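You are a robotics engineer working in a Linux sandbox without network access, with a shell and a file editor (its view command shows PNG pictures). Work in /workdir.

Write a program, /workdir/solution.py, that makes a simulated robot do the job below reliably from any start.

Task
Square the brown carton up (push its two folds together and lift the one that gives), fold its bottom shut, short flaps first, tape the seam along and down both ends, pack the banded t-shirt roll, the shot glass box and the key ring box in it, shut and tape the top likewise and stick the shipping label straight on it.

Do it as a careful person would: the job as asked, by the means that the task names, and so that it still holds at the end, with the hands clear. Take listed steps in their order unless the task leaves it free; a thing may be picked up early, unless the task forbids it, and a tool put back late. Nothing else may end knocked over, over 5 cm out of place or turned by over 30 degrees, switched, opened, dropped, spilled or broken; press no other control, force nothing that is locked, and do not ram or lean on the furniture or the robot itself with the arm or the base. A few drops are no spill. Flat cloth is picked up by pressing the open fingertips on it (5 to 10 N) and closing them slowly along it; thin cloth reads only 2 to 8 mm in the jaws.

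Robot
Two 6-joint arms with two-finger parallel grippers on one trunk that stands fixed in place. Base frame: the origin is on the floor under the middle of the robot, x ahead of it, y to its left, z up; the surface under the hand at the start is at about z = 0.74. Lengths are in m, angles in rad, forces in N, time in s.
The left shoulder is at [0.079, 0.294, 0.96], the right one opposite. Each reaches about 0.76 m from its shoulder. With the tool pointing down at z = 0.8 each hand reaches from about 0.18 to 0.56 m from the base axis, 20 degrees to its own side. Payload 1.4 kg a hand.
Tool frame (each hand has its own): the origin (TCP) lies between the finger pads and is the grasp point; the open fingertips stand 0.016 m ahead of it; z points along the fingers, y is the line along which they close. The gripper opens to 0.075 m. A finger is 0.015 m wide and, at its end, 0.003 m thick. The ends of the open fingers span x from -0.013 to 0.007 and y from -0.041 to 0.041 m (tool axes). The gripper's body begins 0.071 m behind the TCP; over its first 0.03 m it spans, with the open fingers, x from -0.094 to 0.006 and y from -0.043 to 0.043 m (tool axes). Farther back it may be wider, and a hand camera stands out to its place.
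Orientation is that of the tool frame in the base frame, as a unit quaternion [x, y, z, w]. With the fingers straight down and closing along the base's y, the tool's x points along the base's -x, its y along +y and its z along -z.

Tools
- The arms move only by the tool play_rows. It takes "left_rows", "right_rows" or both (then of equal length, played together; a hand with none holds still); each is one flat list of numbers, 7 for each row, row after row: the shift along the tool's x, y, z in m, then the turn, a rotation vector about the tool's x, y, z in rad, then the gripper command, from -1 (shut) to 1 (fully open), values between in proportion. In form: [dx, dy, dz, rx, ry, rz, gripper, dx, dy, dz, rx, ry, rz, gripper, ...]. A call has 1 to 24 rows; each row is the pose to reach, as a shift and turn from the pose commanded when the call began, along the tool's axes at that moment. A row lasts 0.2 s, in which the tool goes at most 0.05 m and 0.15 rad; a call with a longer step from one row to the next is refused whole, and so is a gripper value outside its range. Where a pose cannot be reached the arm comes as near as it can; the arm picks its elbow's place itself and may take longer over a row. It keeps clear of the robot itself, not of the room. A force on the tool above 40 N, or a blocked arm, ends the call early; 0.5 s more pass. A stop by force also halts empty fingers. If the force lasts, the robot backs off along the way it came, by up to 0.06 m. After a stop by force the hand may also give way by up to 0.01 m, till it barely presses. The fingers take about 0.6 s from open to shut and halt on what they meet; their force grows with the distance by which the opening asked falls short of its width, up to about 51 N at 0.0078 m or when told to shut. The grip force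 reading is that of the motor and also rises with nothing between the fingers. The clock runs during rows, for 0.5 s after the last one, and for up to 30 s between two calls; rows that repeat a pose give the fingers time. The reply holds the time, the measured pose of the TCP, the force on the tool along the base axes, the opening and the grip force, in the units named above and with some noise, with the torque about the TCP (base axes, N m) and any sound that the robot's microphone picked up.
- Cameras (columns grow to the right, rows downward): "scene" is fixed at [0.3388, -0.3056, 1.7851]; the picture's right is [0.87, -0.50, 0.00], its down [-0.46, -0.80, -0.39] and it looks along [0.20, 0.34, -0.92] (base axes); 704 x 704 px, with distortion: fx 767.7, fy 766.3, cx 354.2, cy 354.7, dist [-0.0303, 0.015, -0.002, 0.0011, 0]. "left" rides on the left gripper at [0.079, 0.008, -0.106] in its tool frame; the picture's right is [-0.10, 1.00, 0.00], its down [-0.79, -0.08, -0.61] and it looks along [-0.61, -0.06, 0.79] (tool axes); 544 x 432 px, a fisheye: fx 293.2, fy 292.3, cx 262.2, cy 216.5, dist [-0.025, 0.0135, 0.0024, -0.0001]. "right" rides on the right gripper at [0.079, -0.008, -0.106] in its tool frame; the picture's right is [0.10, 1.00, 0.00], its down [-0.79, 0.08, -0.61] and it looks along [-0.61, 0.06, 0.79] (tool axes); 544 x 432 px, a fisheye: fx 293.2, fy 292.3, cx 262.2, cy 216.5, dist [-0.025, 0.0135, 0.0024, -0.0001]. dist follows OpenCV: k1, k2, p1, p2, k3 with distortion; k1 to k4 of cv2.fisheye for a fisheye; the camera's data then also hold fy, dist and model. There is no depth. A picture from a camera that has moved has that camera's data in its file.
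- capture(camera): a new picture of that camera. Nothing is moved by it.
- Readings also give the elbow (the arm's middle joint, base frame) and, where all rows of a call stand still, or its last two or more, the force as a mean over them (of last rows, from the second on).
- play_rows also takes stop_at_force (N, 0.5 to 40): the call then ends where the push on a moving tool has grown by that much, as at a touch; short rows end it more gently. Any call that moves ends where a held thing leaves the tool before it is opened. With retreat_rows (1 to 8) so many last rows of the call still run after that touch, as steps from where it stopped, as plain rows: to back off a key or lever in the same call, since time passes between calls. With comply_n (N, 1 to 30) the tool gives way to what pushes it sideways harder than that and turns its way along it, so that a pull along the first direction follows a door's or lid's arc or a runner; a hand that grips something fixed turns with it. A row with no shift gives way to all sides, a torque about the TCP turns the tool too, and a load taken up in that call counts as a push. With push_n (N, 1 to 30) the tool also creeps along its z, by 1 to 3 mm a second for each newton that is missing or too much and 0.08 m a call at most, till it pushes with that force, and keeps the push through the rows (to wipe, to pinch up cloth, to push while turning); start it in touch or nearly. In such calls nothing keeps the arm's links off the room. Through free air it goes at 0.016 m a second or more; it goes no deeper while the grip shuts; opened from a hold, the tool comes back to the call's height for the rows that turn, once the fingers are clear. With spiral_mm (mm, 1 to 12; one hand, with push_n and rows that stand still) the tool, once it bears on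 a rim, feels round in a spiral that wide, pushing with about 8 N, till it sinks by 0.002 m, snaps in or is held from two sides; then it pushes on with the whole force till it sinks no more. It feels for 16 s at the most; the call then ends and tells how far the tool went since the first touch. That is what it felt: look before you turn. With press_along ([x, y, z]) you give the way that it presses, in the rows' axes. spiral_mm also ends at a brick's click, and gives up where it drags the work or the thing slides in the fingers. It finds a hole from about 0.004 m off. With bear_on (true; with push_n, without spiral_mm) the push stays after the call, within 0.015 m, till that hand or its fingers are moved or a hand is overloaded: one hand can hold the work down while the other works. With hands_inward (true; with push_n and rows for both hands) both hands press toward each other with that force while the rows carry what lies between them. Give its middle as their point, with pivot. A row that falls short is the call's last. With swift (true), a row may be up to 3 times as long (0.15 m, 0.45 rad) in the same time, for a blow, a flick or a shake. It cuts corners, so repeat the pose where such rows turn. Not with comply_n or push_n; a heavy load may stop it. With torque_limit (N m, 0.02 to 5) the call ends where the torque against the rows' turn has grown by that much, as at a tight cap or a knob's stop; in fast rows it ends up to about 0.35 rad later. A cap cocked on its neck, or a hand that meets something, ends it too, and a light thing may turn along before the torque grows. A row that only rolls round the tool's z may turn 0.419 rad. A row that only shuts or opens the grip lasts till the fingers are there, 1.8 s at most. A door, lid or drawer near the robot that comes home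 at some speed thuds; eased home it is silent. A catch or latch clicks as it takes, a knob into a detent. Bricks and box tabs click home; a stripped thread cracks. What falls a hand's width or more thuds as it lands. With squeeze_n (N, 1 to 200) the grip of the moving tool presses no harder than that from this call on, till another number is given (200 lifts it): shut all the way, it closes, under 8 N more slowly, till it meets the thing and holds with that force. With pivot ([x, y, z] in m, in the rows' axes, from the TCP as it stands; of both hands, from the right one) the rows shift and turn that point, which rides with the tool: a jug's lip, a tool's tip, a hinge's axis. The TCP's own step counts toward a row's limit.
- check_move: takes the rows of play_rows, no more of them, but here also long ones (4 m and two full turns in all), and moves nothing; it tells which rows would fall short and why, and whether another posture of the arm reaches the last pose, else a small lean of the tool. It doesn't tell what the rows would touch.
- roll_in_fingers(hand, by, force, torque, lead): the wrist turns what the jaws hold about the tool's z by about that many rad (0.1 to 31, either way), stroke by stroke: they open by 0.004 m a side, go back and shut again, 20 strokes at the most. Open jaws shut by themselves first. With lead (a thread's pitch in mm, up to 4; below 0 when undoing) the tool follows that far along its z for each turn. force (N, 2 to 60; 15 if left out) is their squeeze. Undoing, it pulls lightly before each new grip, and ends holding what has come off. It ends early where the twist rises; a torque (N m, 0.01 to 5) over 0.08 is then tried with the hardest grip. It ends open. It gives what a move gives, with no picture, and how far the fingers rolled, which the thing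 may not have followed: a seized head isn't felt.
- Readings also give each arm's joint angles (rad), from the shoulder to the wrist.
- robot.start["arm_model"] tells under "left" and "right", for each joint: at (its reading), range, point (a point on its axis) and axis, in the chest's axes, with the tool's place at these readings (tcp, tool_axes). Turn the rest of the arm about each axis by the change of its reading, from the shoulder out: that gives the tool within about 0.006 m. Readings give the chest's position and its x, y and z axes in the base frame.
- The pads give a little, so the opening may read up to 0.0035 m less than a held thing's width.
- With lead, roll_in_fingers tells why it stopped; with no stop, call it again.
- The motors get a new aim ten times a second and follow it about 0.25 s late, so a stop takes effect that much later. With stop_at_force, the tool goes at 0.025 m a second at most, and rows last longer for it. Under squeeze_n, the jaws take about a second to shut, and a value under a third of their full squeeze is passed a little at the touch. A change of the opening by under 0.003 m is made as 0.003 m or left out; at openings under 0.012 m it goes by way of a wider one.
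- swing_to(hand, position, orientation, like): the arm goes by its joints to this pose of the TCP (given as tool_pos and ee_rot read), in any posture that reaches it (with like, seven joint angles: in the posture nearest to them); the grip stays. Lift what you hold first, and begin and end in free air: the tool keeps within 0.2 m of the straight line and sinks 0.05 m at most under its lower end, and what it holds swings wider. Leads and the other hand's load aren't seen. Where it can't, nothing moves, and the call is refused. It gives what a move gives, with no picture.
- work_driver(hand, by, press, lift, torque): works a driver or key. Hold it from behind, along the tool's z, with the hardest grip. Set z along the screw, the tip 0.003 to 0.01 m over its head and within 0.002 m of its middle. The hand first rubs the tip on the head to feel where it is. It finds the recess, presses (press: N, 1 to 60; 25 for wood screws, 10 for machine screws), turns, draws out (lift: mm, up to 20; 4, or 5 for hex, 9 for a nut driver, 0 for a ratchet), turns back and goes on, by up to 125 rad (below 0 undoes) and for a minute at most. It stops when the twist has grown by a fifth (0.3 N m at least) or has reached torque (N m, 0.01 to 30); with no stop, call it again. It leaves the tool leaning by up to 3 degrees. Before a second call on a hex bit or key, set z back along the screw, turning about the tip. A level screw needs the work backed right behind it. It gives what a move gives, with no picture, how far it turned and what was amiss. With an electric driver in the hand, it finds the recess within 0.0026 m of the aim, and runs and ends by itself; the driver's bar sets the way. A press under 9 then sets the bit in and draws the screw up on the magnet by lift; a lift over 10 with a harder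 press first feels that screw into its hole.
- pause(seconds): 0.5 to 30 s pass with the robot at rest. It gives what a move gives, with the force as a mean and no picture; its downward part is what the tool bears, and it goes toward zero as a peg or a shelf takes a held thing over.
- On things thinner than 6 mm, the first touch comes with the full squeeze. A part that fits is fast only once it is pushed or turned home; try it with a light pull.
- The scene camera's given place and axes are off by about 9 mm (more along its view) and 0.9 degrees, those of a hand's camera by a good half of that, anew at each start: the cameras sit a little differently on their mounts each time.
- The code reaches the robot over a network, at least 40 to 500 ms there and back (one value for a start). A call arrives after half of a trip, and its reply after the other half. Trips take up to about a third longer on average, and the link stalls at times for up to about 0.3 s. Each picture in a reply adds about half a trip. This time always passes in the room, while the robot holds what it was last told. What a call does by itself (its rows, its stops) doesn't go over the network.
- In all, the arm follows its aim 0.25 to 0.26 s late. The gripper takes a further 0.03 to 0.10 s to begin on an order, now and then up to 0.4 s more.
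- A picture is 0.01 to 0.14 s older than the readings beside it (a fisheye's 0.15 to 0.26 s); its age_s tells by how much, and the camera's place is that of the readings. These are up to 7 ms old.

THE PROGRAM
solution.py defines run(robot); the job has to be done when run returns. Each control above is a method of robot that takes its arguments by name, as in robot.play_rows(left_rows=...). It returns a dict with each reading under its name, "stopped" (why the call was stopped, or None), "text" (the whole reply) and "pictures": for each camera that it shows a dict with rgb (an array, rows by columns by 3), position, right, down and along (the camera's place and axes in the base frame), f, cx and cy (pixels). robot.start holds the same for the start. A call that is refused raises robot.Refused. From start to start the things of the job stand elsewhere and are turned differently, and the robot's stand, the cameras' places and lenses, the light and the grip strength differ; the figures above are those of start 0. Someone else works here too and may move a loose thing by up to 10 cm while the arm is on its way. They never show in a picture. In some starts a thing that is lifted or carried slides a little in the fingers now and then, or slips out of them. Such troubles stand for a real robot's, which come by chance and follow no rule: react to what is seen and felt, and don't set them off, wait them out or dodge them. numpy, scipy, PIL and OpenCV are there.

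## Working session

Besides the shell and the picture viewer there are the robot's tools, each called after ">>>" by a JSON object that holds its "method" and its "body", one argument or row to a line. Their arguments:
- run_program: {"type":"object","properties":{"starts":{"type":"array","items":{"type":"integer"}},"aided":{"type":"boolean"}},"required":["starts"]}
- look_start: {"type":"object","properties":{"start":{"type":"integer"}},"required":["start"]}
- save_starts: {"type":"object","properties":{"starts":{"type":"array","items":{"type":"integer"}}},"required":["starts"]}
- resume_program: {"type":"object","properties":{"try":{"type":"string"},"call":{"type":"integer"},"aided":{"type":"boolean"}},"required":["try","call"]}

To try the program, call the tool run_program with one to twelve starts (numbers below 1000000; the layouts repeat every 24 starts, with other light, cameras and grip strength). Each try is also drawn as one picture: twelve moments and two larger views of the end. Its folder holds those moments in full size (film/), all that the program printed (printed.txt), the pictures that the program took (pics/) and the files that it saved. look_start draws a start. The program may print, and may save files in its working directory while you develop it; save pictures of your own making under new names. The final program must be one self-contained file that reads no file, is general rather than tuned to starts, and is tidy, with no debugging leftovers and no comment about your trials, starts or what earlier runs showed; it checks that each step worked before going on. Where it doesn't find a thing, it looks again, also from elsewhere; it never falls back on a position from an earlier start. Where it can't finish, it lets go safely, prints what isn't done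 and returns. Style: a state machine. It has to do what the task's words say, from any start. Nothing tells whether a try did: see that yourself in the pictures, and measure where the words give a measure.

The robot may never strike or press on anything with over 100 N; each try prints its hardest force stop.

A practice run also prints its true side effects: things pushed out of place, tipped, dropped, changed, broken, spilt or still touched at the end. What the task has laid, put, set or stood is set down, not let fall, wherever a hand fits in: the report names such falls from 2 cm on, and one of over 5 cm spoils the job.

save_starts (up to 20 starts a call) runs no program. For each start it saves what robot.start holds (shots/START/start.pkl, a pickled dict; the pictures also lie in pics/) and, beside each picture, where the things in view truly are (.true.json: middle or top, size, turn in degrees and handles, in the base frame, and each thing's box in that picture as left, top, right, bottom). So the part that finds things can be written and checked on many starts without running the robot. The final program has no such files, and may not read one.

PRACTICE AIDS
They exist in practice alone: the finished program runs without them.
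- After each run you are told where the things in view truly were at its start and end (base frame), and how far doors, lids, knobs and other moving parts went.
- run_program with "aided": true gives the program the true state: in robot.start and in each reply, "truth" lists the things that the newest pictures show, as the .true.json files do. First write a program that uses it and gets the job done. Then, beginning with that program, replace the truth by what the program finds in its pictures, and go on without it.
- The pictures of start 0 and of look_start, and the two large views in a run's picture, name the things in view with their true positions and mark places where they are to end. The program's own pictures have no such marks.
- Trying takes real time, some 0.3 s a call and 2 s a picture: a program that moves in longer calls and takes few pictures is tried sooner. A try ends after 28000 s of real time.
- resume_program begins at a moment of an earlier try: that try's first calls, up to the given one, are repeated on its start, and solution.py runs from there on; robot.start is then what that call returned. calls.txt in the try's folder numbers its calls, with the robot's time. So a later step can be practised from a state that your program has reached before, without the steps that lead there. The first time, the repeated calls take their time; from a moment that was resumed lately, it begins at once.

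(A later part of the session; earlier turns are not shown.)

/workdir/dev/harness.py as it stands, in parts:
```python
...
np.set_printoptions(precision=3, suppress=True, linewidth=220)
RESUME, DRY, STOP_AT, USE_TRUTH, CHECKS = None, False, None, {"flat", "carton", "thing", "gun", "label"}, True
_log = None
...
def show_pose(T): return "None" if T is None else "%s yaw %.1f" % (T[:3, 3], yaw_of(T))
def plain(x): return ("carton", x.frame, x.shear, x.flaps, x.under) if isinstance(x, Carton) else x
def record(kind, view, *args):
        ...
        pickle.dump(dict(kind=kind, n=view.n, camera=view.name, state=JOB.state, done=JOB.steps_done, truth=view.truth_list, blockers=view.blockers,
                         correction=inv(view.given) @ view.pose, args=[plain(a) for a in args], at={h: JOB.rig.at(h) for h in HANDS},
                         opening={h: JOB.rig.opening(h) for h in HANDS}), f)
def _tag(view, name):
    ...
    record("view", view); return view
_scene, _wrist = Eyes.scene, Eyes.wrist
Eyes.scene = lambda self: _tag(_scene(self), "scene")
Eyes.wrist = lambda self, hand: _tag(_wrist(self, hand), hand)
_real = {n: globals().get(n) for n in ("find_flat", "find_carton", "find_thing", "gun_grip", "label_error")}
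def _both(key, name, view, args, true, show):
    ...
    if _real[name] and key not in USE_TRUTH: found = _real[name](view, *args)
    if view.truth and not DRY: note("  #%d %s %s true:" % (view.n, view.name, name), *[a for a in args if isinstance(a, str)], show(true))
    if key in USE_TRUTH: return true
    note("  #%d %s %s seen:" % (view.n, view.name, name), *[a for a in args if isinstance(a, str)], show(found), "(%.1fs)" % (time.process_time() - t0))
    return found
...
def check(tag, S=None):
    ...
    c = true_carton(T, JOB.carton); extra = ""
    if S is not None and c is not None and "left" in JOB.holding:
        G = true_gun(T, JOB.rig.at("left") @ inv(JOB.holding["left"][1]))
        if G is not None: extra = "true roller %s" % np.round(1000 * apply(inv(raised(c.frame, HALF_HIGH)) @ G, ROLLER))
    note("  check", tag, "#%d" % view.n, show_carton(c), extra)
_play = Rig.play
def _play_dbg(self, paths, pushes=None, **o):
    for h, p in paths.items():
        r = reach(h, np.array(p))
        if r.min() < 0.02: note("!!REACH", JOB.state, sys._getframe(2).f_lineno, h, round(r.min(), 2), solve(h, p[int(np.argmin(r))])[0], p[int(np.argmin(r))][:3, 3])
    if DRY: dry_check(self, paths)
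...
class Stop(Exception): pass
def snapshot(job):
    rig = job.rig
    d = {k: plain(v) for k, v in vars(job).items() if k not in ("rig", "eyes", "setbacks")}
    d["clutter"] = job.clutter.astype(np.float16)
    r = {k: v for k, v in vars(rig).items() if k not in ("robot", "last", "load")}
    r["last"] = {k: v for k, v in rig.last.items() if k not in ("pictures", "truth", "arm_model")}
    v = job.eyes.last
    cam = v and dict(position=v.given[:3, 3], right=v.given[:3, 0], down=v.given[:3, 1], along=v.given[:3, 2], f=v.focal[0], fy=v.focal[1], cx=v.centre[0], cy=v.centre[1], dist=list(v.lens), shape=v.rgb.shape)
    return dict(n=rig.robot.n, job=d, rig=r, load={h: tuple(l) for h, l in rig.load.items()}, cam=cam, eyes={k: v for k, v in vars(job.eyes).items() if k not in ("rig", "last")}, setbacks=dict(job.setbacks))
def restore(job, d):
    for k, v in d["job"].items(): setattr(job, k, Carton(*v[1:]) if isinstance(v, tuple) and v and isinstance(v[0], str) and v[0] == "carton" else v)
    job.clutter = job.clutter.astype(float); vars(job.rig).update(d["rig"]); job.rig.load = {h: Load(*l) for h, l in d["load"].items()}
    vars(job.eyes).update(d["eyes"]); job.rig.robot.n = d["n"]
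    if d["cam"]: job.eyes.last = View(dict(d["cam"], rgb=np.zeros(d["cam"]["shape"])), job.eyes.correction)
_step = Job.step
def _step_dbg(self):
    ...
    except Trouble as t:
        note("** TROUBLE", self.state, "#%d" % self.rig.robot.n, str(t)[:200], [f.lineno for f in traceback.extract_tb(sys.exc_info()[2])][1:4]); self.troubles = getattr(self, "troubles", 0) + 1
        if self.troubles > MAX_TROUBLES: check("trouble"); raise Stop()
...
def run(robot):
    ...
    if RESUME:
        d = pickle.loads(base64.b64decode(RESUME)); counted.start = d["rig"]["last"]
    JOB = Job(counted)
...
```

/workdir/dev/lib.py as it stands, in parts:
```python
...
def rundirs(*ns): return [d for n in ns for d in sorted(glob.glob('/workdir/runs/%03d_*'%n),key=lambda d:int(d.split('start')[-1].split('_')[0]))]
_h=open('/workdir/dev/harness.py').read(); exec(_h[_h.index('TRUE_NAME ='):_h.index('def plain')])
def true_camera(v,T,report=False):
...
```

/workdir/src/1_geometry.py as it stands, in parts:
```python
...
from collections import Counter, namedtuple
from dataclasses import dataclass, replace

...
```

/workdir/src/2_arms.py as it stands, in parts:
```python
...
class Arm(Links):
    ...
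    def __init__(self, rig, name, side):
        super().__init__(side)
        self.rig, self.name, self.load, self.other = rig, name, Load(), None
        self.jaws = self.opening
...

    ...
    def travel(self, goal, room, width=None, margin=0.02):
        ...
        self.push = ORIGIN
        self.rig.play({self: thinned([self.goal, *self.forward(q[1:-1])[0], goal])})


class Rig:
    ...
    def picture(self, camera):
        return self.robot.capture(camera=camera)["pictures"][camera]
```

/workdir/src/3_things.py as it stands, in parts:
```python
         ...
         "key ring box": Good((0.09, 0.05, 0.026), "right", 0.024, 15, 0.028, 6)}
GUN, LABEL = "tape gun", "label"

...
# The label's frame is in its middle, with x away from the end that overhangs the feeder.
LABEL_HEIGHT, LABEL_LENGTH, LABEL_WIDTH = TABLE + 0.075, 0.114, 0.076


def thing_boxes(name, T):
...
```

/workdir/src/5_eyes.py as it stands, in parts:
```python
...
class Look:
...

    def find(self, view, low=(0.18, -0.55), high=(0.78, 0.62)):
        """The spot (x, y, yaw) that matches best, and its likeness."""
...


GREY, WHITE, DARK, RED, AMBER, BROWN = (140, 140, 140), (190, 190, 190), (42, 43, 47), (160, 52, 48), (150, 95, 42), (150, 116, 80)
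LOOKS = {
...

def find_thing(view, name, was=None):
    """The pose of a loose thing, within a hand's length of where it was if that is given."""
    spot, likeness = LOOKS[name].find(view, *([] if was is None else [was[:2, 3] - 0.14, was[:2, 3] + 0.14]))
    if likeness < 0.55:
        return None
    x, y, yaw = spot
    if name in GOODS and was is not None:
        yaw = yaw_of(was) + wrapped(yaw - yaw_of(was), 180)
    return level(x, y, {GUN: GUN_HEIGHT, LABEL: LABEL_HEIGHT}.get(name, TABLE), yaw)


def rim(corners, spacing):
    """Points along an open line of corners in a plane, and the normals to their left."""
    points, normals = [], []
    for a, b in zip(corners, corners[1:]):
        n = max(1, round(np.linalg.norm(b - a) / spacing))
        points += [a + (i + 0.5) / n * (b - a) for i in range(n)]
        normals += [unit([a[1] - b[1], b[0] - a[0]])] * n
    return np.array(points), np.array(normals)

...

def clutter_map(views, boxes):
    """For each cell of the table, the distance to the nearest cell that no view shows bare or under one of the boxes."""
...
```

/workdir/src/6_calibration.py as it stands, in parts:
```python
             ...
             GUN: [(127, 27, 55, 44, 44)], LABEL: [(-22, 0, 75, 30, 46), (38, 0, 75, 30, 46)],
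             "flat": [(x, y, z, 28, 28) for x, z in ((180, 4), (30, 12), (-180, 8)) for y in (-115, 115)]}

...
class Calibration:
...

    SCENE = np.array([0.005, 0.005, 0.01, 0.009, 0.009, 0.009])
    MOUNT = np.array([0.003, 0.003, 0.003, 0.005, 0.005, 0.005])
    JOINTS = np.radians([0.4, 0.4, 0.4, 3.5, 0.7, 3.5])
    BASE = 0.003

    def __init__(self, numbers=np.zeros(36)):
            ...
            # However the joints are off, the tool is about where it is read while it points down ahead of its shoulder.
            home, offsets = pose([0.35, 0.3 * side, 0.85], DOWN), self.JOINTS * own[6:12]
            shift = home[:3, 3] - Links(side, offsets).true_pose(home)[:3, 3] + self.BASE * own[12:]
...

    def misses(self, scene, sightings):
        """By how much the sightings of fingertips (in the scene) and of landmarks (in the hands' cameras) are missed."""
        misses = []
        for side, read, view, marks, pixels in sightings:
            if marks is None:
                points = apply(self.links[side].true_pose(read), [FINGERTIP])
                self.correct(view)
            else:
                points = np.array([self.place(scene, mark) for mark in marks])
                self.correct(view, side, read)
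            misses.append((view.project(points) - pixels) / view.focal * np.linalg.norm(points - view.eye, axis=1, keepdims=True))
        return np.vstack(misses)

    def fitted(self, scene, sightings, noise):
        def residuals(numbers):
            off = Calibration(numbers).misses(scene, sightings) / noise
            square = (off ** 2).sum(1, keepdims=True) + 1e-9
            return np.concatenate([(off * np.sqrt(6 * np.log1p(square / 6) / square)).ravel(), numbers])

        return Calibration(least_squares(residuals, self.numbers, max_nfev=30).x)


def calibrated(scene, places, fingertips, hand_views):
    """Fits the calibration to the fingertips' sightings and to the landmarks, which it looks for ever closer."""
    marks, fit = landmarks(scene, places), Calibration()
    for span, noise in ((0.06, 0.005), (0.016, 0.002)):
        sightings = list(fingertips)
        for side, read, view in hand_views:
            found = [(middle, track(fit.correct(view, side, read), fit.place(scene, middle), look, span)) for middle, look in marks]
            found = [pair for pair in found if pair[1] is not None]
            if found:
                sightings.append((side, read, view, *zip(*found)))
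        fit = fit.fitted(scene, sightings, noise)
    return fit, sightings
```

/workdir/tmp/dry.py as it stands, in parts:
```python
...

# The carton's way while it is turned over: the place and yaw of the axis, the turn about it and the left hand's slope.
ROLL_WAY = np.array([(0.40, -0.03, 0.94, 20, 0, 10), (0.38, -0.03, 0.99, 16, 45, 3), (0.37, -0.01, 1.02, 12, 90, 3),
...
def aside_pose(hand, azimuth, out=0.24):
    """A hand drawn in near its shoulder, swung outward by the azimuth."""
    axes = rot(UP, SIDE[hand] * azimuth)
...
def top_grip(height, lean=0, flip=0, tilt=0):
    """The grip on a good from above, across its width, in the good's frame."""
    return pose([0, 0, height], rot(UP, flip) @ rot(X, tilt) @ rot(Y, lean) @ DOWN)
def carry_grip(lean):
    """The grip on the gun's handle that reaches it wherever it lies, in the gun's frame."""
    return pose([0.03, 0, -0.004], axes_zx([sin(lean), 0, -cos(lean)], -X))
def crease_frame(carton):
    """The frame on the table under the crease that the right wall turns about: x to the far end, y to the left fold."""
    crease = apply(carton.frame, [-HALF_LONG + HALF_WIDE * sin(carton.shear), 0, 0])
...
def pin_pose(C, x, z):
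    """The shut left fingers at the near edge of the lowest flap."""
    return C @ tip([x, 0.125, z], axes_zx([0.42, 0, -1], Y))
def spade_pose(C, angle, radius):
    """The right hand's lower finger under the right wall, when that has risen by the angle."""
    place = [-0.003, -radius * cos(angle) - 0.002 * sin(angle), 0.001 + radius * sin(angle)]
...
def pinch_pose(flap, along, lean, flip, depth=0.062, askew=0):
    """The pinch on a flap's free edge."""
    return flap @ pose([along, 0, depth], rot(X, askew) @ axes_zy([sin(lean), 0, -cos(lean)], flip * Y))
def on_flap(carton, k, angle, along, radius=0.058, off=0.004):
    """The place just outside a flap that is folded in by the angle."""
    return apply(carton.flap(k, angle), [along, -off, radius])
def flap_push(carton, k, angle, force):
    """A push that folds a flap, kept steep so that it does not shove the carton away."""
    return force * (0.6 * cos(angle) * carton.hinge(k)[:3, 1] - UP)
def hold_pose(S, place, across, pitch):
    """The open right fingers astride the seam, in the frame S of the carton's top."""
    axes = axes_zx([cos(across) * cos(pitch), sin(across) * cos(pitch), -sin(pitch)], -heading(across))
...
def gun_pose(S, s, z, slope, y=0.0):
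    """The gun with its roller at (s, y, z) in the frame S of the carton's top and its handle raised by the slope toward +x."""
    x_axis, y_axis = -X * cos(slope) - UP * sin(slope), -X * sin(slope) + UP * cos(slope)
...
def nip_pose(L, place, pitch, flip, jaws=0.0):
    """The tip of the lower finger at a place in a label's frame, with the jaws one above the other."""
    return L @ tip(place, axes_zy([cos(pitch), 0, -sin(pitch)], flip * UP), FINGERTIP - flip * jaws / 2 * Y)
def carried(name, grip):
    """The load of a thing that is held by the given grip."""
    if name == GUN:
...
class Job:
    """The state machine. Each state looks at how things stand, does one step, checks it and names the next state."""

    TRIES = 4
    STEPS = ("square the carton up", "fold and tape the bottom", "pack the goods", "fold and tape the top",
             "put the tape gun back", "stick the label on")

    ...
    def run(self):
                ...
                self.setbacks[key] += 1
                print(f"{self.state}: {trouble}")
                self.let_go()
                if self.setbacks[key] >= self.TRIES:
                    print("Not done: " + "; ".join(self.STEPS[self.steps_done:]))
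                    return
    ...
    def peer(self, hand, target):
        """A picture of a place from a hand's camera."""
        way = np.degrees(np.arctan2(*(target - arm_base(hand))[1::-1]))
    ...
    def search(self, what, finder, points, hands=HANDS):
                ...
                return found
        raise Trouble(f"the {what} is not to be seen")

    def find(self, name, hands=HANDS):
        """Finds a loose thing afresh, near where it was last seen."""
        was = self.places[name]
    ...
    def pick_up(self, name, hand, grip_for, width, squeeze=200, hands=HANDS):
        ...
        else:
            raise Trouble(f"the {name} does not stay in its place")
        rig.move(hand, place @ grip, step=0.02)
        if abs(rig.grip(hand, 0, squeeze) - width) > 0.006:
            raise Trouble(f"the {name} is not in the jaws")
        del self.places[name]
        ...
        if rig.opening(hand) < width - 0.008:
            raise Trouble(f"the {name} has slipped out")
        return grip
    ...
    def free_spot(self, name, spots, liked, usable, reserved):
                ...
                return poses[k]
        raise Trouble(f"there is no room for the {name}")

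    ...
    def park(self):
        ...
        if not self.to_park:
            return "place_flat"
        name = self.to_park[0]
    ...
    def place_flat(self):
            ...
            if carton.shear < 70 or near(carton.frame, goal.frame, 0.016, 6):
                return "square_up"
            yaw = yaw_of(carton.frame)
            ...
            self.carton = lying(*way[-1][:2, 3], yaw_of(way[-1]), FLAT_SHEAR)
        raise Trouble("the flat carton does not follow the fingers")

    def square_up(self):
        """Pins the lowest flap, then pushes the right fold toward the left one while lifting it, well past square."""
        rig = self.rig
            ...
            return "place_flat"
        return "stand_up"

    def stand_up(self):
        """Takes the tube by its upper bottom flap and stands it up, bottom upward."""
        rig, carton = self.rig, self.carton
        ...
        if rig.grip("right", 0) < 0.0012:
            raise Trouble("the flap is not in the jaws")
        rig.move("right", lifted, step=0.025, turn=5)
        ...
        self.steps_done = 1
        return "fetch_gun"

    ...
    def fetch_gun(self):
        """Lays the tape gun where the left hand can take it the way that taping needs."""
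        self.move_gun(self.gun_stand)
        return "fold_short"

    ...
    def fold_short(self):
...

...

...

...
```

View /workdir/tmp/a.png

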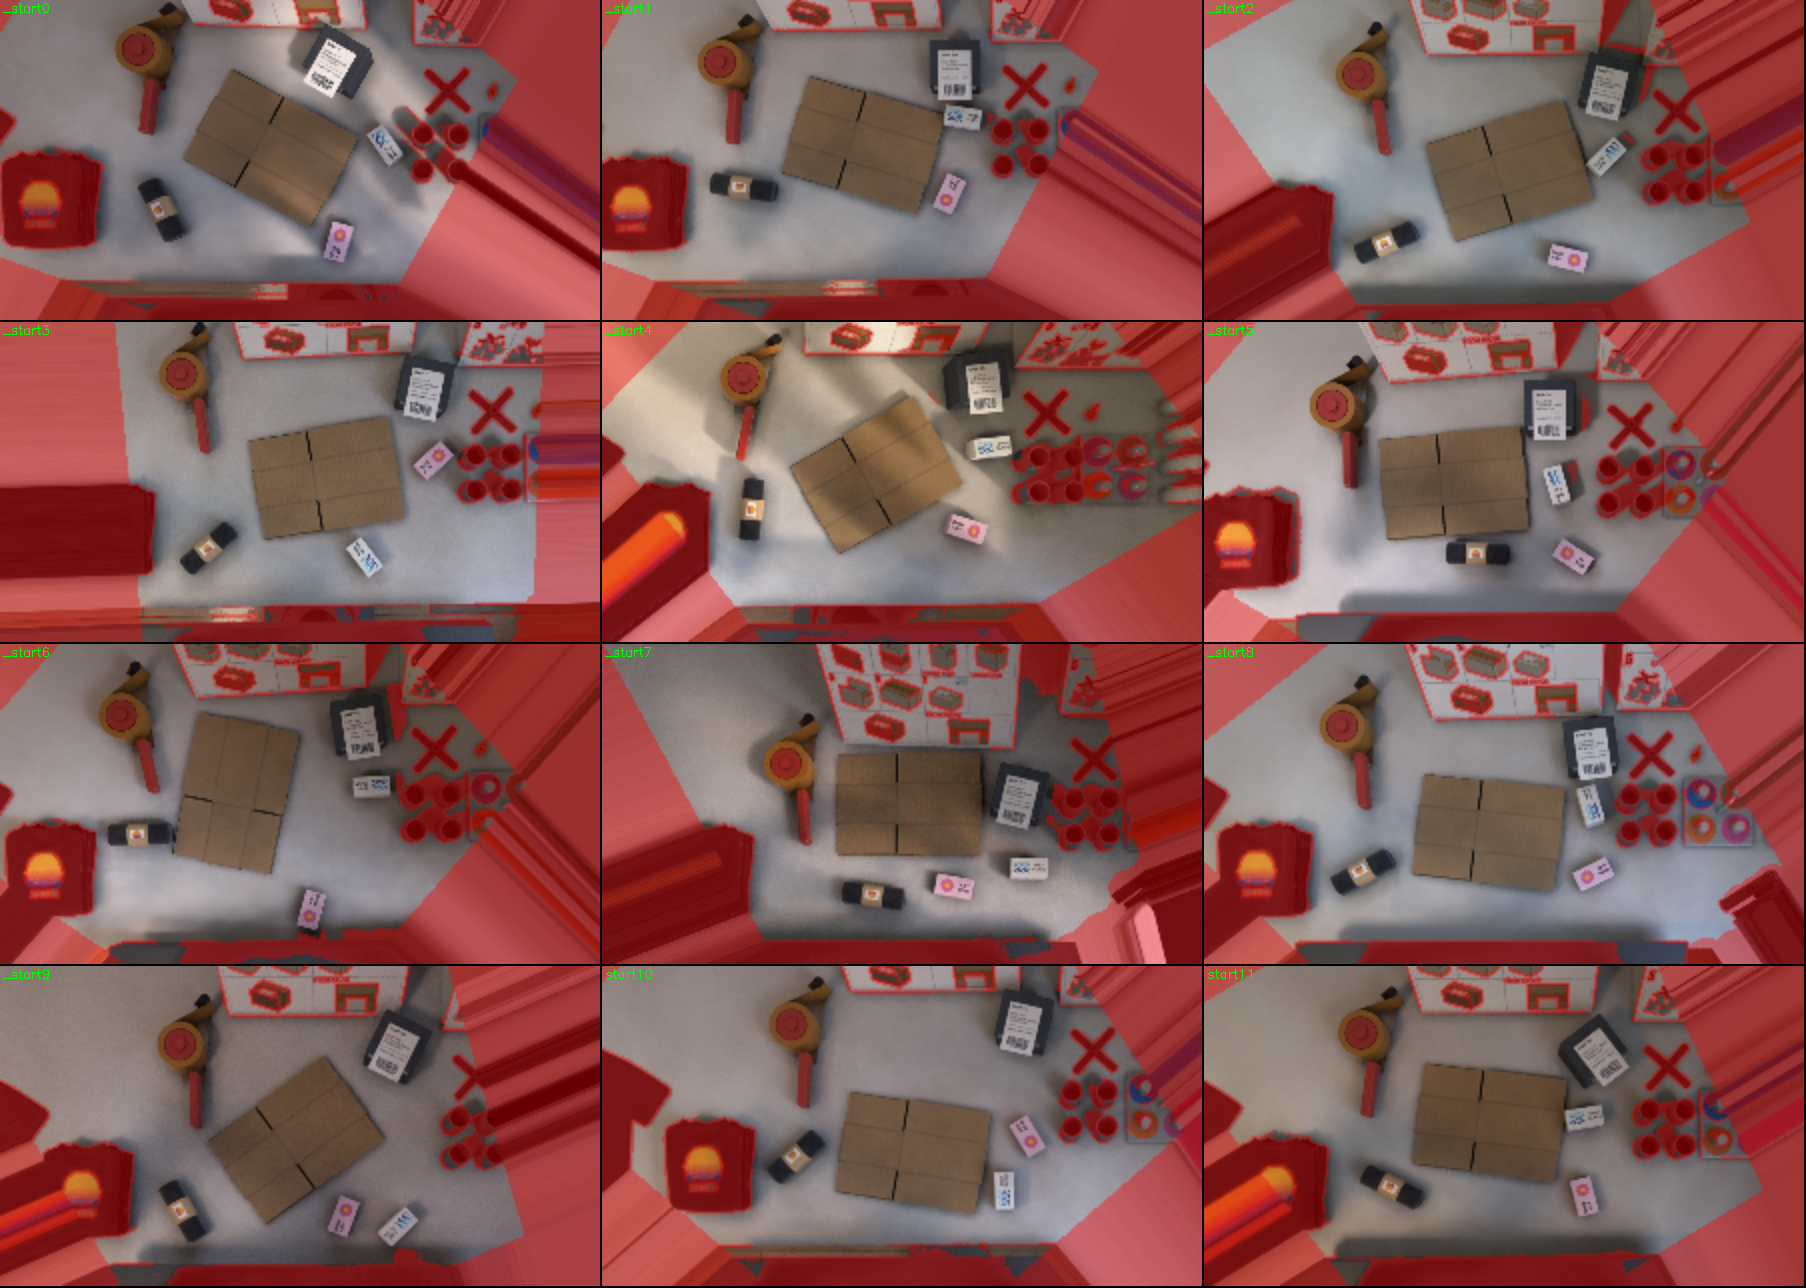

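```bash
cd /workdir
python3 - <<'E'
import re
p='/workdir/src/5_eyes.py'; s=open(p).read()
a=s.index('def rim('); b=s.index('def clutter_map')
s=s[:a]+s[b:]
old=s[s.index('    def find(self, view, low'):s.index('GREY, WHITE')]
new='''    def fit(self, view, spot, least_shown):
        """The spot (x, y, yaw) nearby that matches best, and its likeness, if enough of the thing is in sight."""
        shown = view.shows(placed(self.points, np.array([spot]))[0])
        if shown.mean() < least_shown:
            return None, -1.0
        return polish(lambda spots: self.likeness(view, placed(self.points, spots), shown), spot, (0.003, 0.003, 4))

    def find(self, view, low=(0.18, -0.55), high=(0.78, 0.62)):
        return max((self.fit(view, spot, 0.88) for spot in self.candidates(view, low, high)), key=lambda match: match[1])


'''
s=s.replace(old,new)
old=s[s.index('def find_thing'):s.index('def clutter_map')]
new='''def find_thing(view, name, was=None):
    """The pose of a loose thing, within a hand's length of where it was if that is given."""
    spot, likeness = LOOKS[name].find(view, *([] if was is None else [was[:2, 3] - 0.15, was[:2, 3] + 0.15]))
    return level(spot[0], spot[1], HEIGHTS.get(name, TABLE), spot[2]) if likeness > 0.74 else None


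def still_there(view, name, place):
    """Whether the part of a thing that is in sight shows at the given place."""
    spot, likeness = LOOKS[name].fit(view, (*place[:2, 3], yaw_of(place)), 0.4)
    return likeness > 0.62 and near(level(spot[0], spot[1], place[2, 3], spot[2]), place, 0.008, 6)


def find_flat(view):
    spot, likeness = FLAT_LOOK.find(view, (0.25, -0.2), (0.68, 0.3))
    return lying(*spot, FLAT_SHEAR) if likeness > 0.5 else None


'''
s=s.replace(old,new)
open(p,'w').write(s)
p='/workdir/src/3_things.py'; s=open(p).read()
s=s.replace('''TABLE + 0.075, 0.114, 0.076
''','''TABLE + 0.075, 0.114, 0.076
HEIGHTS = {GUN: GUN_HEIGHT, LABEL: LABEL_HEIGHT}
''')
open(p,'w').write(s)
p='/workdir/src/2_arms.py'; s=open(p).read()
s=s.replace('''        return self.robot.capture(camera=camera)["pictures"][camera]
''','''        self.last = self.robot.capture(camera=camera)
        return self.last["pictures"][camera]
''')
s=s.replace("self.rig, self.name, self.load, self.other = rig, name, Load(), None","self.rig, self.name, self.other, self.load, self.held = rig, name, None, Load(), None")
s=s.replace("self.rig.play({self: thinned([self.goal, *self.forward(q[1:-1])[0], goal])})","self.rig.play({self: thinned([self.goal, *self.forward(q[1:-1])[0], goal]) + [goal]})")
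open(p,'w').write(s)
p='/workdir/src/6_calibration.py'; s=open(p).read()
s=s.replace('''    SCENE = np.array([0.005, 0.005, 0.01, 0.009, 0.009, 0.009])
    MOUNT = np.array([0.003, 0.003, 0.003, 0.005, 0.005, 0.005])
    JOINTS = np.radians([0.4, 0.4, 0.4, 3.5, 0.7, 3.5])
    BASE = 0.003
''','''    SCENE = np.array([0.009, 0.009, 0.014, 0.013, 0.013, 0.013])
    MOUNT = np.array([0.004, 0.004, 0.004, 0.006, 0.006, 0.006])
    JOINTS, SAG = np.radians([0.4, 0.4, 0.4, 3.5, 0.5, 3.5]), np.radians([0, 0.6, 0.1, 0, -0.6, 0])
    BASE = 0.0015
''').replace("self.JOINTS * own[6:12]","self.SAG + self.JOINTS * own[6:12]")
old=s[s.index('    def misses('):]
new='''    def misses(self, scene, sightings):
        """By how much the landmarks are missed in the hands' cameras, at their distance."""
        misses = []
        for side, read, view, marks, pixels in sightings:
            points = np.array([self.place(scene, mark) for mark in marks])
            self.correct(view, side, read)
            misses.append((view.project(points) - pixels) / view.focal * np.linalg.norm(points - view.eye, axis=1, keepdims=True))
        return np.vstack(misses)

    def fitted(self, scene, sightings, noise):
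        def residuals(numbers):
            off = Calibration(numbers).misses(scene, sightings) / noise
            square = (off ** 2).sum(1, keepdims=True) + 1e-9
            return np.concatenate([(off * np.sqrt(6 * np.log1p(square / 6) / square)).ravel(), numbers])

        return Calibration(least_squares(residuals, self.numbers, max_nfev=30).x)


def calibrated(scene, marks, hand_views):
    """Fits the calibration to the landmarks, which it looks for ever closer in the views from the hands."""
    fit = Calibration()
    for span, noise in ((0.06, 0.005), (0.016, 0.002)):
        sightings = []
        for side, read, view in hand_views:
            found = [(middle, track(fit.correct(view, side, read), fit.place(scene, middle), look, span)) for middle, look in marks]
            found = [pair for pair in found if pair[1] is not None]
            if found:
                sightings.append((side, read, view, *zip(*found)))
        if min(sum(sighting[0] == side for sighting in sightings) for side in (1, -1)) < 5:
            raise Trouble("the hands' cameras do not find the landmarks")
        fit = fit.fitted(scene, sightings, noise)
    misses = np.linalg.norm(fit.misses(scene, sightings), axis=1)
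    note("calibration", len(marks), len(misses), np.percentile(1000 * misses, [50, 90]), [np.degrees(l.offsets).round(1) for l in fit.links.values()])
    if np.median(misses) > 0.004:
        raise Trouble("the cameras and the arms do not agree")
    return fit


class Eyes:
    """The three cameras, brought into line with the arms."""

    def __init__(self, rig):
        self.rig, self.calibration, self.last = rig, Calibration(), None

    def scene(self):
        centres, radii = zip(*[arm.shape() for arm in self.rig.arms])
        self.last = self.calibration.correct(View(self.rig.picture("scene"), (np.vstack(centres), np.hstack(radii) + 0.008)))
        return self.last

    def hand(self, arm):
        picture = self.rig.picture(arm.name)
        centres, radii = zip([part[8:22] for part in arm.shape()], arm.other.shape())
        return self.calibration.correct(View(picture, (np.vstack(centres), np.hstack(radii))), arm.side, arm.read)

    def hidden(self, points, arm, T=None):
        """The share of the points that an arm hides from the scene camera."""
        centres, radii = arm.shape(T)
        return self.last.hidden(points, (centres, radii + 0.008)).mean()


'''
s=s.replace(old,new)
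open(p,'w').write(s)
E
cat > src/7_bench.py <<'E'
# ------------------------------------------------------------------------------------------------ looking and handling

Held = namedtuple("Held", "name grip home")


def aside_pose(arm, azimuth):
    """A hand drawn in near its shoulder, swung outward by the azimuth."""
    axes = rot(UP, arm.side * azimuth)
    return pose(arm.base + axes @ [0.24, 0, 0.04], axes @ axes_zx([0.3, 0, -1], -X))


def carried(name, grip):
    """The load of a thing that is held by the given grip."""
    back = inv(grip)
    if name == GUN:
        balls = np.column_stack([apply(back, GUN_BALLS[:, :3]), GUN_BALLS[:, 3]])
        return Load(balls, GUN_WEIGHT, apply(back, GUN_MIDDLE), apply(back, ROLLER))
    length, width, height = GOODS[name].size
    centres = apply(back, grid([(width - length) / 2, 0, (length - width) / 2], [0], [height / 2]))
    return Load(np.column_stack([centres, [0.03] * 3]), 1.0, centres[1])


class Bench:
    """What is known of the things on the table, and the ways to find them, take them and put them down."""

    def __init__(self, robot):
        self.rig = Rig(robot)
        self.eyes = Eyes(self.rig)
        self.arms = self.left, self.right = self.rig.arms
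        self.carton, self.places, self.clutter = None, {}, np.zeros(MAP_SHAPE)

    def room(self, *skip):
        boxes = [b for name, T in self.places.items() if name not in skip for b in thing_boxes(name, T)]
        return Room(boxes + (self.carton.boxes() if self.carton and CARTON not in skip else []), self.clutter)

    def travel(self, arm, goal, width=None, margin=0.02):
        arm.travel(goal, self.room(), width, margin)

    def rest(self, arm, azimuth=0):
        if not near(arm.goal, aside_pose(arm, azimuth), 0.02, 8):
            self.travel(arm, aside_pose(arm, azimuth), margin=0.015)

    def clear_view(self, points, arms, allowed=0.03):
        """Swings those of the arms aside that hide the points from the scene camera."""
        for arm in arms:
            if self.eyes.hidden(points, arm) > allowed:
                self.rest(arm, min((0, 20, 40, 60, -15), key=lambda azimuth: 0.0002 * abs(azimuth)
                                   + max(self.eyes.hidden(points, arm, aside_pose(arm, azimuth)), allowed)))

    def peer(self, arm, target):
        """A picture of a place from a hand's camera."""
        def eye(turn, pitch, distance):
            way = heading(arm.bearing(target) + turn)
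            along = way * cos(pitch) - UP * sin(pitch)
            return [tip(target - distance * along, axes_zx(along, UP + way) @ rot(Y, 18), CAMERA_IN_TOOL)]

        options = itertools.product((0, -25, 25), (40, 55, 70, 85, 100), (0.25, 0.3, 0.35))
        best = choose(arm, eye, options, replace(self.room(), other_arm=arm.other.shape()), hand_balls(WIDE_OPEN),
                      lambda turn, pitch, distance: 0.002 * (abs(turn) + abs(pitch - 80)))
        self.travel(arm, eye(*best)[0], WIDE_OPEN)
        return self.eyes.hand(arm)

    def views(self, points, arms):
        """Views of some points: from above, then with the arms swung right out, then from the hands' cameras."""
        self.clear_view(points, arms)
        yield self.eyes.scene()
        for arm in arms:
            self.rest(arm, 60)
        yield self.eyes.scene()
        middle = points.mean(0)
        for arm in sorted(arms, key=lambda arm: -arm.side * middle[1]):
            for shift in ((0, 0), (0.12, 0), (-0.08, 0), (0, 0.13), (0, -0.13)):
                with suppress(Trouble):
                    yield self.peer(arm, middle + [*shift, 0])
            self.rest(arm, 20)

    def search(self, what, finder, points, arms=None):
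        for view in self.views(points, self.arms if arms is None else arms):
            found = finder(view)
            if found is not None:
                return found
        raise Trouble(f"the {what} is not to be seen")

    def find(self, name, arms=None):
        """Finds a loose thing afresh, near where it was last seen."""
        was = self.places[name]
        points = np.vstack([box_points(b, 3) for b in thing_boxes(name, was)])
        self.places[name] = self.search(name, lambda view: find_thing(view, name, was), points, arms)
        return self.places[name]

    def find_carton(self, arms=None):
        guess = self.carton
        points = np.vstack([box_points(b, 3) for b in guess.boxes()])
        self.carton = self.search(CARTON, lambda view: find_carton(view, guess), points, arms)
        return self.carton

    def approach(self, name, arm, pose_for, width, arms=None):
        """Brings a hand to the pose that `pose_for` gives for a thing's place, and makes sure that the thing is still there."""
        for _ in range(3):
            place = self.places[name]
            self.travel(arm, pose_for(place), width, 0.015)
            if still_there(self.eyes.hand(arm), name, place) or still_there(self.eyes.scene(), name, place):
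                return place
            if near(self.find(name, arms), place, 0.005, 4):
                self.travel(arm, pose_for(place), width, 0.015)
                return place
        raise Trouble(f"the {name} does not stay in its place")

    def pick_up(self, name, arm, grip_for, arms=None):
        """Takes a thing from the table by the grip that `grip_for` gives for its place, and returns that grip."""
        width, squeeze = (HANDLE_WIDTH, 200) if name == GUN else (GOODS[name].size[1], GOODS[name].squeeze)
        place = self.approach(name, arm, lambda T: backed(T @ grip_for(T), 0.065), WIDE_OPEN, arms)
        grip = grip_for(place)
        arm.move(place @ grip, step=0.02)
        if abs(arm.grip(0, squeeze) - width) > 0.006:
            raise Trouble(f"the {name} is not in the jaws")
        del self.places[name]
        arm.held, arm.load = Held(name, grip, place), carried(name, grip)
        arm.move(raised(place @ grip, 0.06), step=0.02)
        if arm.opening < width - 0.008:
            raise Trouble(f"the {name} has slipped out")
        return grip

    def set_down(self, arm, place):
        name, T = arm.held.name, place @ arm.held.grip
        self.travel(arm, raised(T, 0.05))
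        arm.move(raised(T, 0.003), step=0.015)
        arm.load = Load()
        arm.move(raised(T, -0.002), hold=1)
        arm.grip(min(WIDE_OPEN, arm.opening + 0.03))
        arm.held, self.places[name] = None, place
        arm.move(backed(T, 0.065))

    def let_go(self, arm):
        """After a setback: sets down what a hand holds, or else draws it clear."""
        if arm.held and arm.opening > 0.01:
            arm.move(raised(arm.at, 0.03), ORIGIN, step=0.015)
            return self.set_down(arm, arm.held.home)
        if arm.held:
            name, grip, home = arm.held
            self.places[name] = level(*(arm.at @ inv(grip))[:2, 3], home[2, 3], yaw_of(home))
        arm.held, arm.load = None, Load()
        arm.move(arm.at, ORIGIN)
        arm.grip(max(arm.opening, 0.02))
        ways = [raised(backed(arm.at, back), up) for back, up in ((0.045, 0.015), (0.02, 0.035), (0, 0.04), (0.04, 0))]
        ways = [T for T in ways if arm.reach(T) > 0.03]
        if ways:
            arm.move(ways[0], step=0.015)

    def free_spot(self, name, spots, liked, usable, room):
        """The place for a thing, of the spots (x, y, yaw), that is clear, in view, near the liked one and usable."""
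        shapes = thing_boxes(name, pose())
        if name in GOODS:
            shapes.append(box(pose(), [-0.02, -0.05, 0], [0.03, 0.05, 0.03]))
        outline = np.vstack([box_points(b, 4) for b in shapes])
        poses = np.array([level(x, y, liked[2, 3], yaw) for x, y, yaw in spots])
        points = outline @ np.swapaxes(poses[:, :3, :3], 1, 2) + poses[:, None, :3, 3]
        clear = room.distances(points).min((1, 2))
        cost = 12 * np.maximum(0.025 - clear, 0) + 0.3 * self.eyes.last.outside(points).mean(1)
        cost += np.linalg.norm(spots[:, :2] - liked[:2, 3], axis=1) + 0.001 * np.abs(wrapped(spots[:, 2] - yaw_of(liked)))
        for k in np.argsort(cost)[:600]:
            if clear[k] > 0.003 and usable(poses[k]):
                return poses[k]
        raise Trouble(f"there is no room for the {name}")


E
sed -i 's/^from dataclasses import/from contextlib import suppress\nfrom dataclasses import/' src/1_geometry.py
sed -i 's/^GUN, LABEL = "tape gun", "label"/CARTON, GUN, LABEL = "carton", "tape gun", "label"/' src/3_things.py
```

```text
(no output)
```

```bash
cd /workdir; python3 - <<'E'
p='/workdir/src/7_bench.py'; s=open(p).read()
s=s.replace("axes_zx(along, UP + way) @ rot(Y, 18)","axes_zx(along, -way - UP) @ rot(Y, 18)")
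s=s.replace("backed(T @ grip_for(T), 0.065), WIDE_OPEN, arms)","backed(T @ grip_for(T), 0.065), min(max(width + 0.02, 0.06), WIDE_OPEN), arms)")
open(p,'w').write(s)
E
cat > src/8_job.py <<'E'
# ---------------------------------------------------------------------------------------------------- poses for steps

# Joint angles at which a hand's camera sees the table from many sides.
CALIBRATION_POSTURES = np.array([(-0.1, -0.8, 2.3, 0.7, 1.4, -1.3), (1.2, 0.6, 1.6, 1.0, 2.2, -1.2), (1.1, 0.6, 1.8, 0.7, 2.7, -0.7),
                                 (0.7, 0.4, 1.3, 1.0, 2.0, 1.0), (0.6, 0.6, 1.5, 0.8, 1.2, 1.4), (0.1, 0.0, 2.7, -0.6, 0.7, 1.1),
                                 (0.0, 0.5, 1.8, 1.2, 0.8, 1.5), (-0.5, 0.8, 1.4, 1.3, 0.8, 0.5)])
FLAT_SPOT, LATCH_SPOT, TAPE_SPOT = (0.41, 0.04, 90), (0.38, 0.02, 65), (0.41, 0.0, 22)
WORK_AREA = [box(pose(), [0.1, -0.19, 0.7], [0.62, 0.22, 0.9]), box(pose(), [0.33, -0.32, 0.7], [0.52, -0.1, 0.9])]
SPADE_JAWS, HOLD_JAWS = 0.05, 0.07
TAPE_GRIP = pose([0.045, 0, -0.004], axes_zx(-UP, X))

# The carton's way while it is turned over: the place and yaw of the axis, the turn about it and the left hand's slope.
ROLL_WAY = np.array([(0.40, -0.03, 0.94, 20, 0, 10), (0.38, -0.03, 0.99, 16, 45, 3), (0.37, -0.01, 1.02, 12, 90, 3),
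                     (0.39, 0.02, 0.98, 4, 135, -14), (0.37, 0.04, 0.91, 5, 180, -20), (0.36, 0.04, 0.835, 5, 180, -33)])


def top_grip(height, lean=0, flip=0, tilt=0):
    """The grip on a good from above, across its width, in the good's frame."""
    return pose([0, 0, height], rot(UP, flip) @ rot(X, tilt) @ rot(Y, lean) @ DOWN)


def packing_grip(good, flip):
    return top_grip(good.grip_height, 10, flip) @ pose([0.008, 0, 0])


def carry_grip(lean):
    """The grip on the gun's handle that reaches it wherever it lies, in the gun's frame."""
    return pose([0.03, 0, -0.004], axes_zx([sin(lean), 0, -cos(lean)], -X))


def crease_frame(carton):
    """The frame on the table under the crease that the right wall turns about: x to the far end, y to the left fold."""
    crease = apply(carton.frame, [-HALF_LONG + HALF_WIDE * sin(carton.shear), 0, 0])
    return level(crease[0], crease[1], TABLE, yaw_of(carton.frame) - 90)


def pin_pose(C, x, z):
    """The shut left fingers at the near edge of the lowest flap."""
    return C @ tip([x, 0.125, z], axes_zx([0.42, 0, -1], Y))


def spade_pose(C, angle, radius):
    """The right hand's lower finger under the right wall, when that has risen by the angle."""
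    place = [-0.003, -radius * cos(angle) - 0.002 * sin(angle), 0.001 + radius * sin(angle)]
    axes = axes_zx([0, 1.4, -1], -X)
    return C @ tip(place, axes, FINGERTIP - np.sign(axes[2, 1]) * SPADE_JAWS / 2 * Y)


def pinch_pose(flap, along, lean, flip, depth=0.062, askew=0):
    """The pinch on a flap's free edge."""
    return flap @ pose([along, 0, depth], rot(X, askew) @ axes_zy([sin(lean), 0, -cos(lean)], flip * Y))


def on_flap(carton, k, angle, along, radius=0.058, off=0.004):
    """The place just outside a flap that is folded in by the angle."""
    return apply(carton.flap(k, angle), [along, -off, radius])


def flap_push(carton, k, angle, force):
    """A push that folds a flap, kept steep so that it does not shove the carton away."""
    return force * (0.6 * cos(angle) * carton.hinge(k)[:3, 1] - UP)


def hold_pose(S, place, across, pitch):
    """The open right fingers astride the seam, in the frame S of the carton's top."""
    axes = axes_zx([cos(across) * cos(pitch), sin(across) * cos(pitch), -sin(pitch)], -heading(across))
    return S @ tip(place, axes, FINGERTIP + 0.007 * X)


def gun_pose(S, s, z, slope, y=0.0):
    """The gun with its roller at (s, y, z) in the frame S of the carton's top and its handle raised by the slope toward +x."""
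    x_axis, y_axis = -X * cos(slope) - UP * sin(slope), -X * sin(slope) + UP * cos(slope)
    return S @ tip([s, y, z], np.column_stack([x_axis, y_axis, np.cross(x_axis, y_axis)]), ROLLER)


def nip_pose(L, place, pitch, flip, jaws=0.0):
    """The tip of the lower finger at a place in a label's frame, with the jaws one above the other."""
    return L @ tip(place, axes_zy([cos(pitch), 0, -sin(pitch)], flip * UP), FINGERTIP - flip * jaws / 2 * Y)


# --------------------------------------------------------------------------------------------------------------- job

class Job(Bench):
    """The state machine. Each state looks at how things stand, does one step, checks it and names the next state."""

    TRIES = 4
    STEPS = ("square the carton up", "fold and tape the bottom", "pack the goods", "fold and tape the top",
             "put the tape gun back", "stick the label on")
    AFTER_SETBACK = {"square_up": "place_flat", "stand_up": "place_flat", "fold_short": "close", "latch": "close",
                     "shut_long": "close", "tape": "close"}

    def __init__(self, robot):
        super().__init__(robot)
        self.state, self.steps_done, self.setbacks = "calibrate", 0, Counter()
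        self.gun_home = self.gun_stand = None
        self.to_park, self.to_pack = list(GOODS), list(GOODS)

    def run(self):
        while self.state:
            try:
                self.step()
            except Trouble as trouble:
                print(f"{self.state}: {trouble}")
                for arm in self.arms:
                    with suppress(Trouble):
                        self.let_go(arm)
                key = (self.state, self.steps_done, len(self.to_park), len(self.to_pack))
                self.setbacks[key] += 1
                if self.setbacks[key] >= self.TRIES:
                    print("Not done: " + "; ".join(self.STEPS[self.steps_done:]))
                    return
                self.state = self.AFTER_SETBACK.get(self.state, self.state)

    def step(self):
        self.state = getattr(self, self.state)()

    def calibrate(self):
        """Works out how far the arms and cameras are off, from how the hands' cameras see the things on the table."""
        for arm in self.arms:
            self.rest(arm, 55)
        scene, hand_views = self.eyes.scene(), []
        places = {name: T for name in LOOKS if (T := find_thing(scene, name)) is not None}
        if flat := find_flat(scene):
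            places[CARTON] = level(*flat.frame[:3, 3], yaw_of(flat.frame))
        for arm in self.arms:
            for T in Links(arm.side).forward(CALIBRATION_POSTURES)[0]:
                self.travel(arm, T, 0.0, 0.015)
                arm.move(T, hold=1)
                view = self.eyes.hand(arm)
                hand_views.append((arm.side, arm.read, view))
            self.rest(arm, 55)
        marks, after = landmarks(scene, places), self.eyes.scene()
        unmoved = [(middle, look) for middle, look in marks if look.likeness(after, look.points + middle * [1, 1, 0]) > 0.85]
        if len(unmoved) < max(len(marks) - 2, 5):
            raise Trouble("the things have moved meanwhile")
        self.eyes.calibration = calibrated(scene, unmoved, hand_views)
        for arm in self.arms:
            arm.adopt(self.eyes.calibration.links[arm.side])
        return "survey"

    def survey(self):
        """Finds all things, maps the clutter and picks a place for the tape gun beside the work."""
        for arm in self.arms:
            self.rest(arm, 55)
        table, view = grid(np.linspace(0.22, 0.72, 11), np.linspace(-0.42, 0.52, 19), [TABLE + 0.02]), self.eyes.scene()
        carton, places = find_flat(view) or self.search(CARTON, find_flat, table[np.abs(table[:, 1] - 0.05) < 0.2]), {}
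        for name in LOOKS:
            places[name] = find_thing(view, name)
            if places[name] is None:
                side = 1 if name == GUN or (name in GOODS and GOODS[name].hand == "left") else -1
                places[name] = self.search(name, lambda other: find_thing(other, name), table[side * table[:, 1] > 0])
        self.carton, self.places, self.gun_home = carton, places, places[GUN]
        self.clutter = clutter_map([view], self.room().boxes)

        def usable(T):
            return self.left.reach([T @ TAPE_GRIP, raised(T @ TAPE_GRIP, 0.07), T @ carry_grip(35), backed(T @ carry_grip(35), 0.065)]).min() > 0.12

        spots = grid(np.arange(0.34, 0.56, 0.02), np.arange(0.23, 0.37, 0.02), np.arange(50, 101, 10))
        room = Room([box(pose(), [0, -0.2, 0.7], [0.6, 0.165, 0.9])], self.clutter)
        self.gun_stand = self.free_spot(GUN, spots, level(0.42, 0.25, GUN_HEIGHT, 70), usable, room)
        return "park"

    def park(self):
        """Moves the next good out of the area that the carton and the gun need."""
        if not self.to_park:
            return "place_flat"
        name = self.to_park[0]
        good = GOODS[name]
        arm = getattr(self, good.hand)
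        room = Room(self.room(name, CARTON).boxes + WORK_AREA + thing_boxes(GUN, self.gun_stand), self.clutter)

        def packable(T):
            return max(arm.reach([T @ packing_grip(good, flip), raised(T @ packing_grip(good, flip), 0.07)]).min() for flip in (0, 180)) > 0.15

        def grip_for(place):
            def poses(*option):
                return [backed(place @ top_grip(good.grip_height, *option), back) for back in (0, 0.065)]

            options = itertools.product(range(-60, 61, 10), (0, 180), (0, -10, 10))
            return top_grip(good.grip_height, *choose(arm, poses, options, self.room(name), hand_balls(good.size[1] + 0.02),
                                                      lambda lean, flip, tilt: 0.004 * abs(lean) + 0.012 * abs(tilt)))

        place = self.find(name)
        if not packable(place) or room.distances(box_points(thing_boxes(name, place)[0], 4)).min() < 0.025:
            grip = self.pick_up(name, arm, grip_for)

            def usable(T):
                return arm.reach([T @ grip, raised(T @ grip, 0.06), backed(T @ grip, 0.065)]).min() > 0.1 and packable(T)

            spots = grid(np.arange(0.24, 0.62, 0.02), arm.side * np.arange(0.22, 0.6, 0.02), np.arange(-180, 180, 15))
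            self.set_down(arm, self.free_spot(name, spots, level(0.26, arm.side * 0.34, TABLE, 0 if grip[0, 0] < 0 else 180), usable, room))
        self.to_park.pop(0)
        return "park"

    def flat_spot(self):
        """The flat carton's place for opening it, shifted a little if the right hand would come too near to something."""
        room = self.room(CARTON)

        def cost(shift):
            flat = lying(*np.add(FLAT_SPOT, shift), FLAT_SHEAR)
            spade = room.clearances(self.right, self.right.solve(spade_pose(crease_frame(flat), 0, 0.175))[0], hand_balls(SPADE_JAWS))
            clear = min(spade[1 + len(STAND):].min(), room.distances(box_points(flat.boxes()[0], 8)).min())
            return np.hypot(2 * shift[0], shift[1]) + 4 * max(0.02 - clear, 0)

        return lying(*np.add(FLAT_SPOT, min(grid((-0.01, 0, 0.01), np.arange(-0.04, 0.041, 0.01), [0]), key=cost)), FLAT_SHEAR)

    def slide_flat(self, goal):
        """One stroke of two pressing fingertips that takes the flat carton toward a goal, by 50 degrees at most."""
        yaw = yaw_of(self.carton.frame)
        turn = wrapped(yaw_of(goal) - yaw)
        stroke = turn / np.ceil(max(abs(turn), 1) / 50)
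        start, end = level(*self.carton.frame[:2, 3], TABLE, yaw), level(*goal[:2, 3], TABLE, yaw + stroke)
        room, outline = self.room(CARTON), grid(np.linspace(-0.18, 0.18, 9), np.linspace(-0.125, 0.125, 7), [0.005])

        def way_by(dx, dy, late):
            middle = level(*(start[:2, 3] + end[:2, 3]) / 2 + [dx, dy], TABLE, yaw + late * stroke)
            last = end if stroke == turn else moved(end, [dx, dy, 0])
            return [blend(A, B, t) for A, B in ((start, middle), (middle, last)) for t in (0.34, 0.67, 1)]

        def cost(option):
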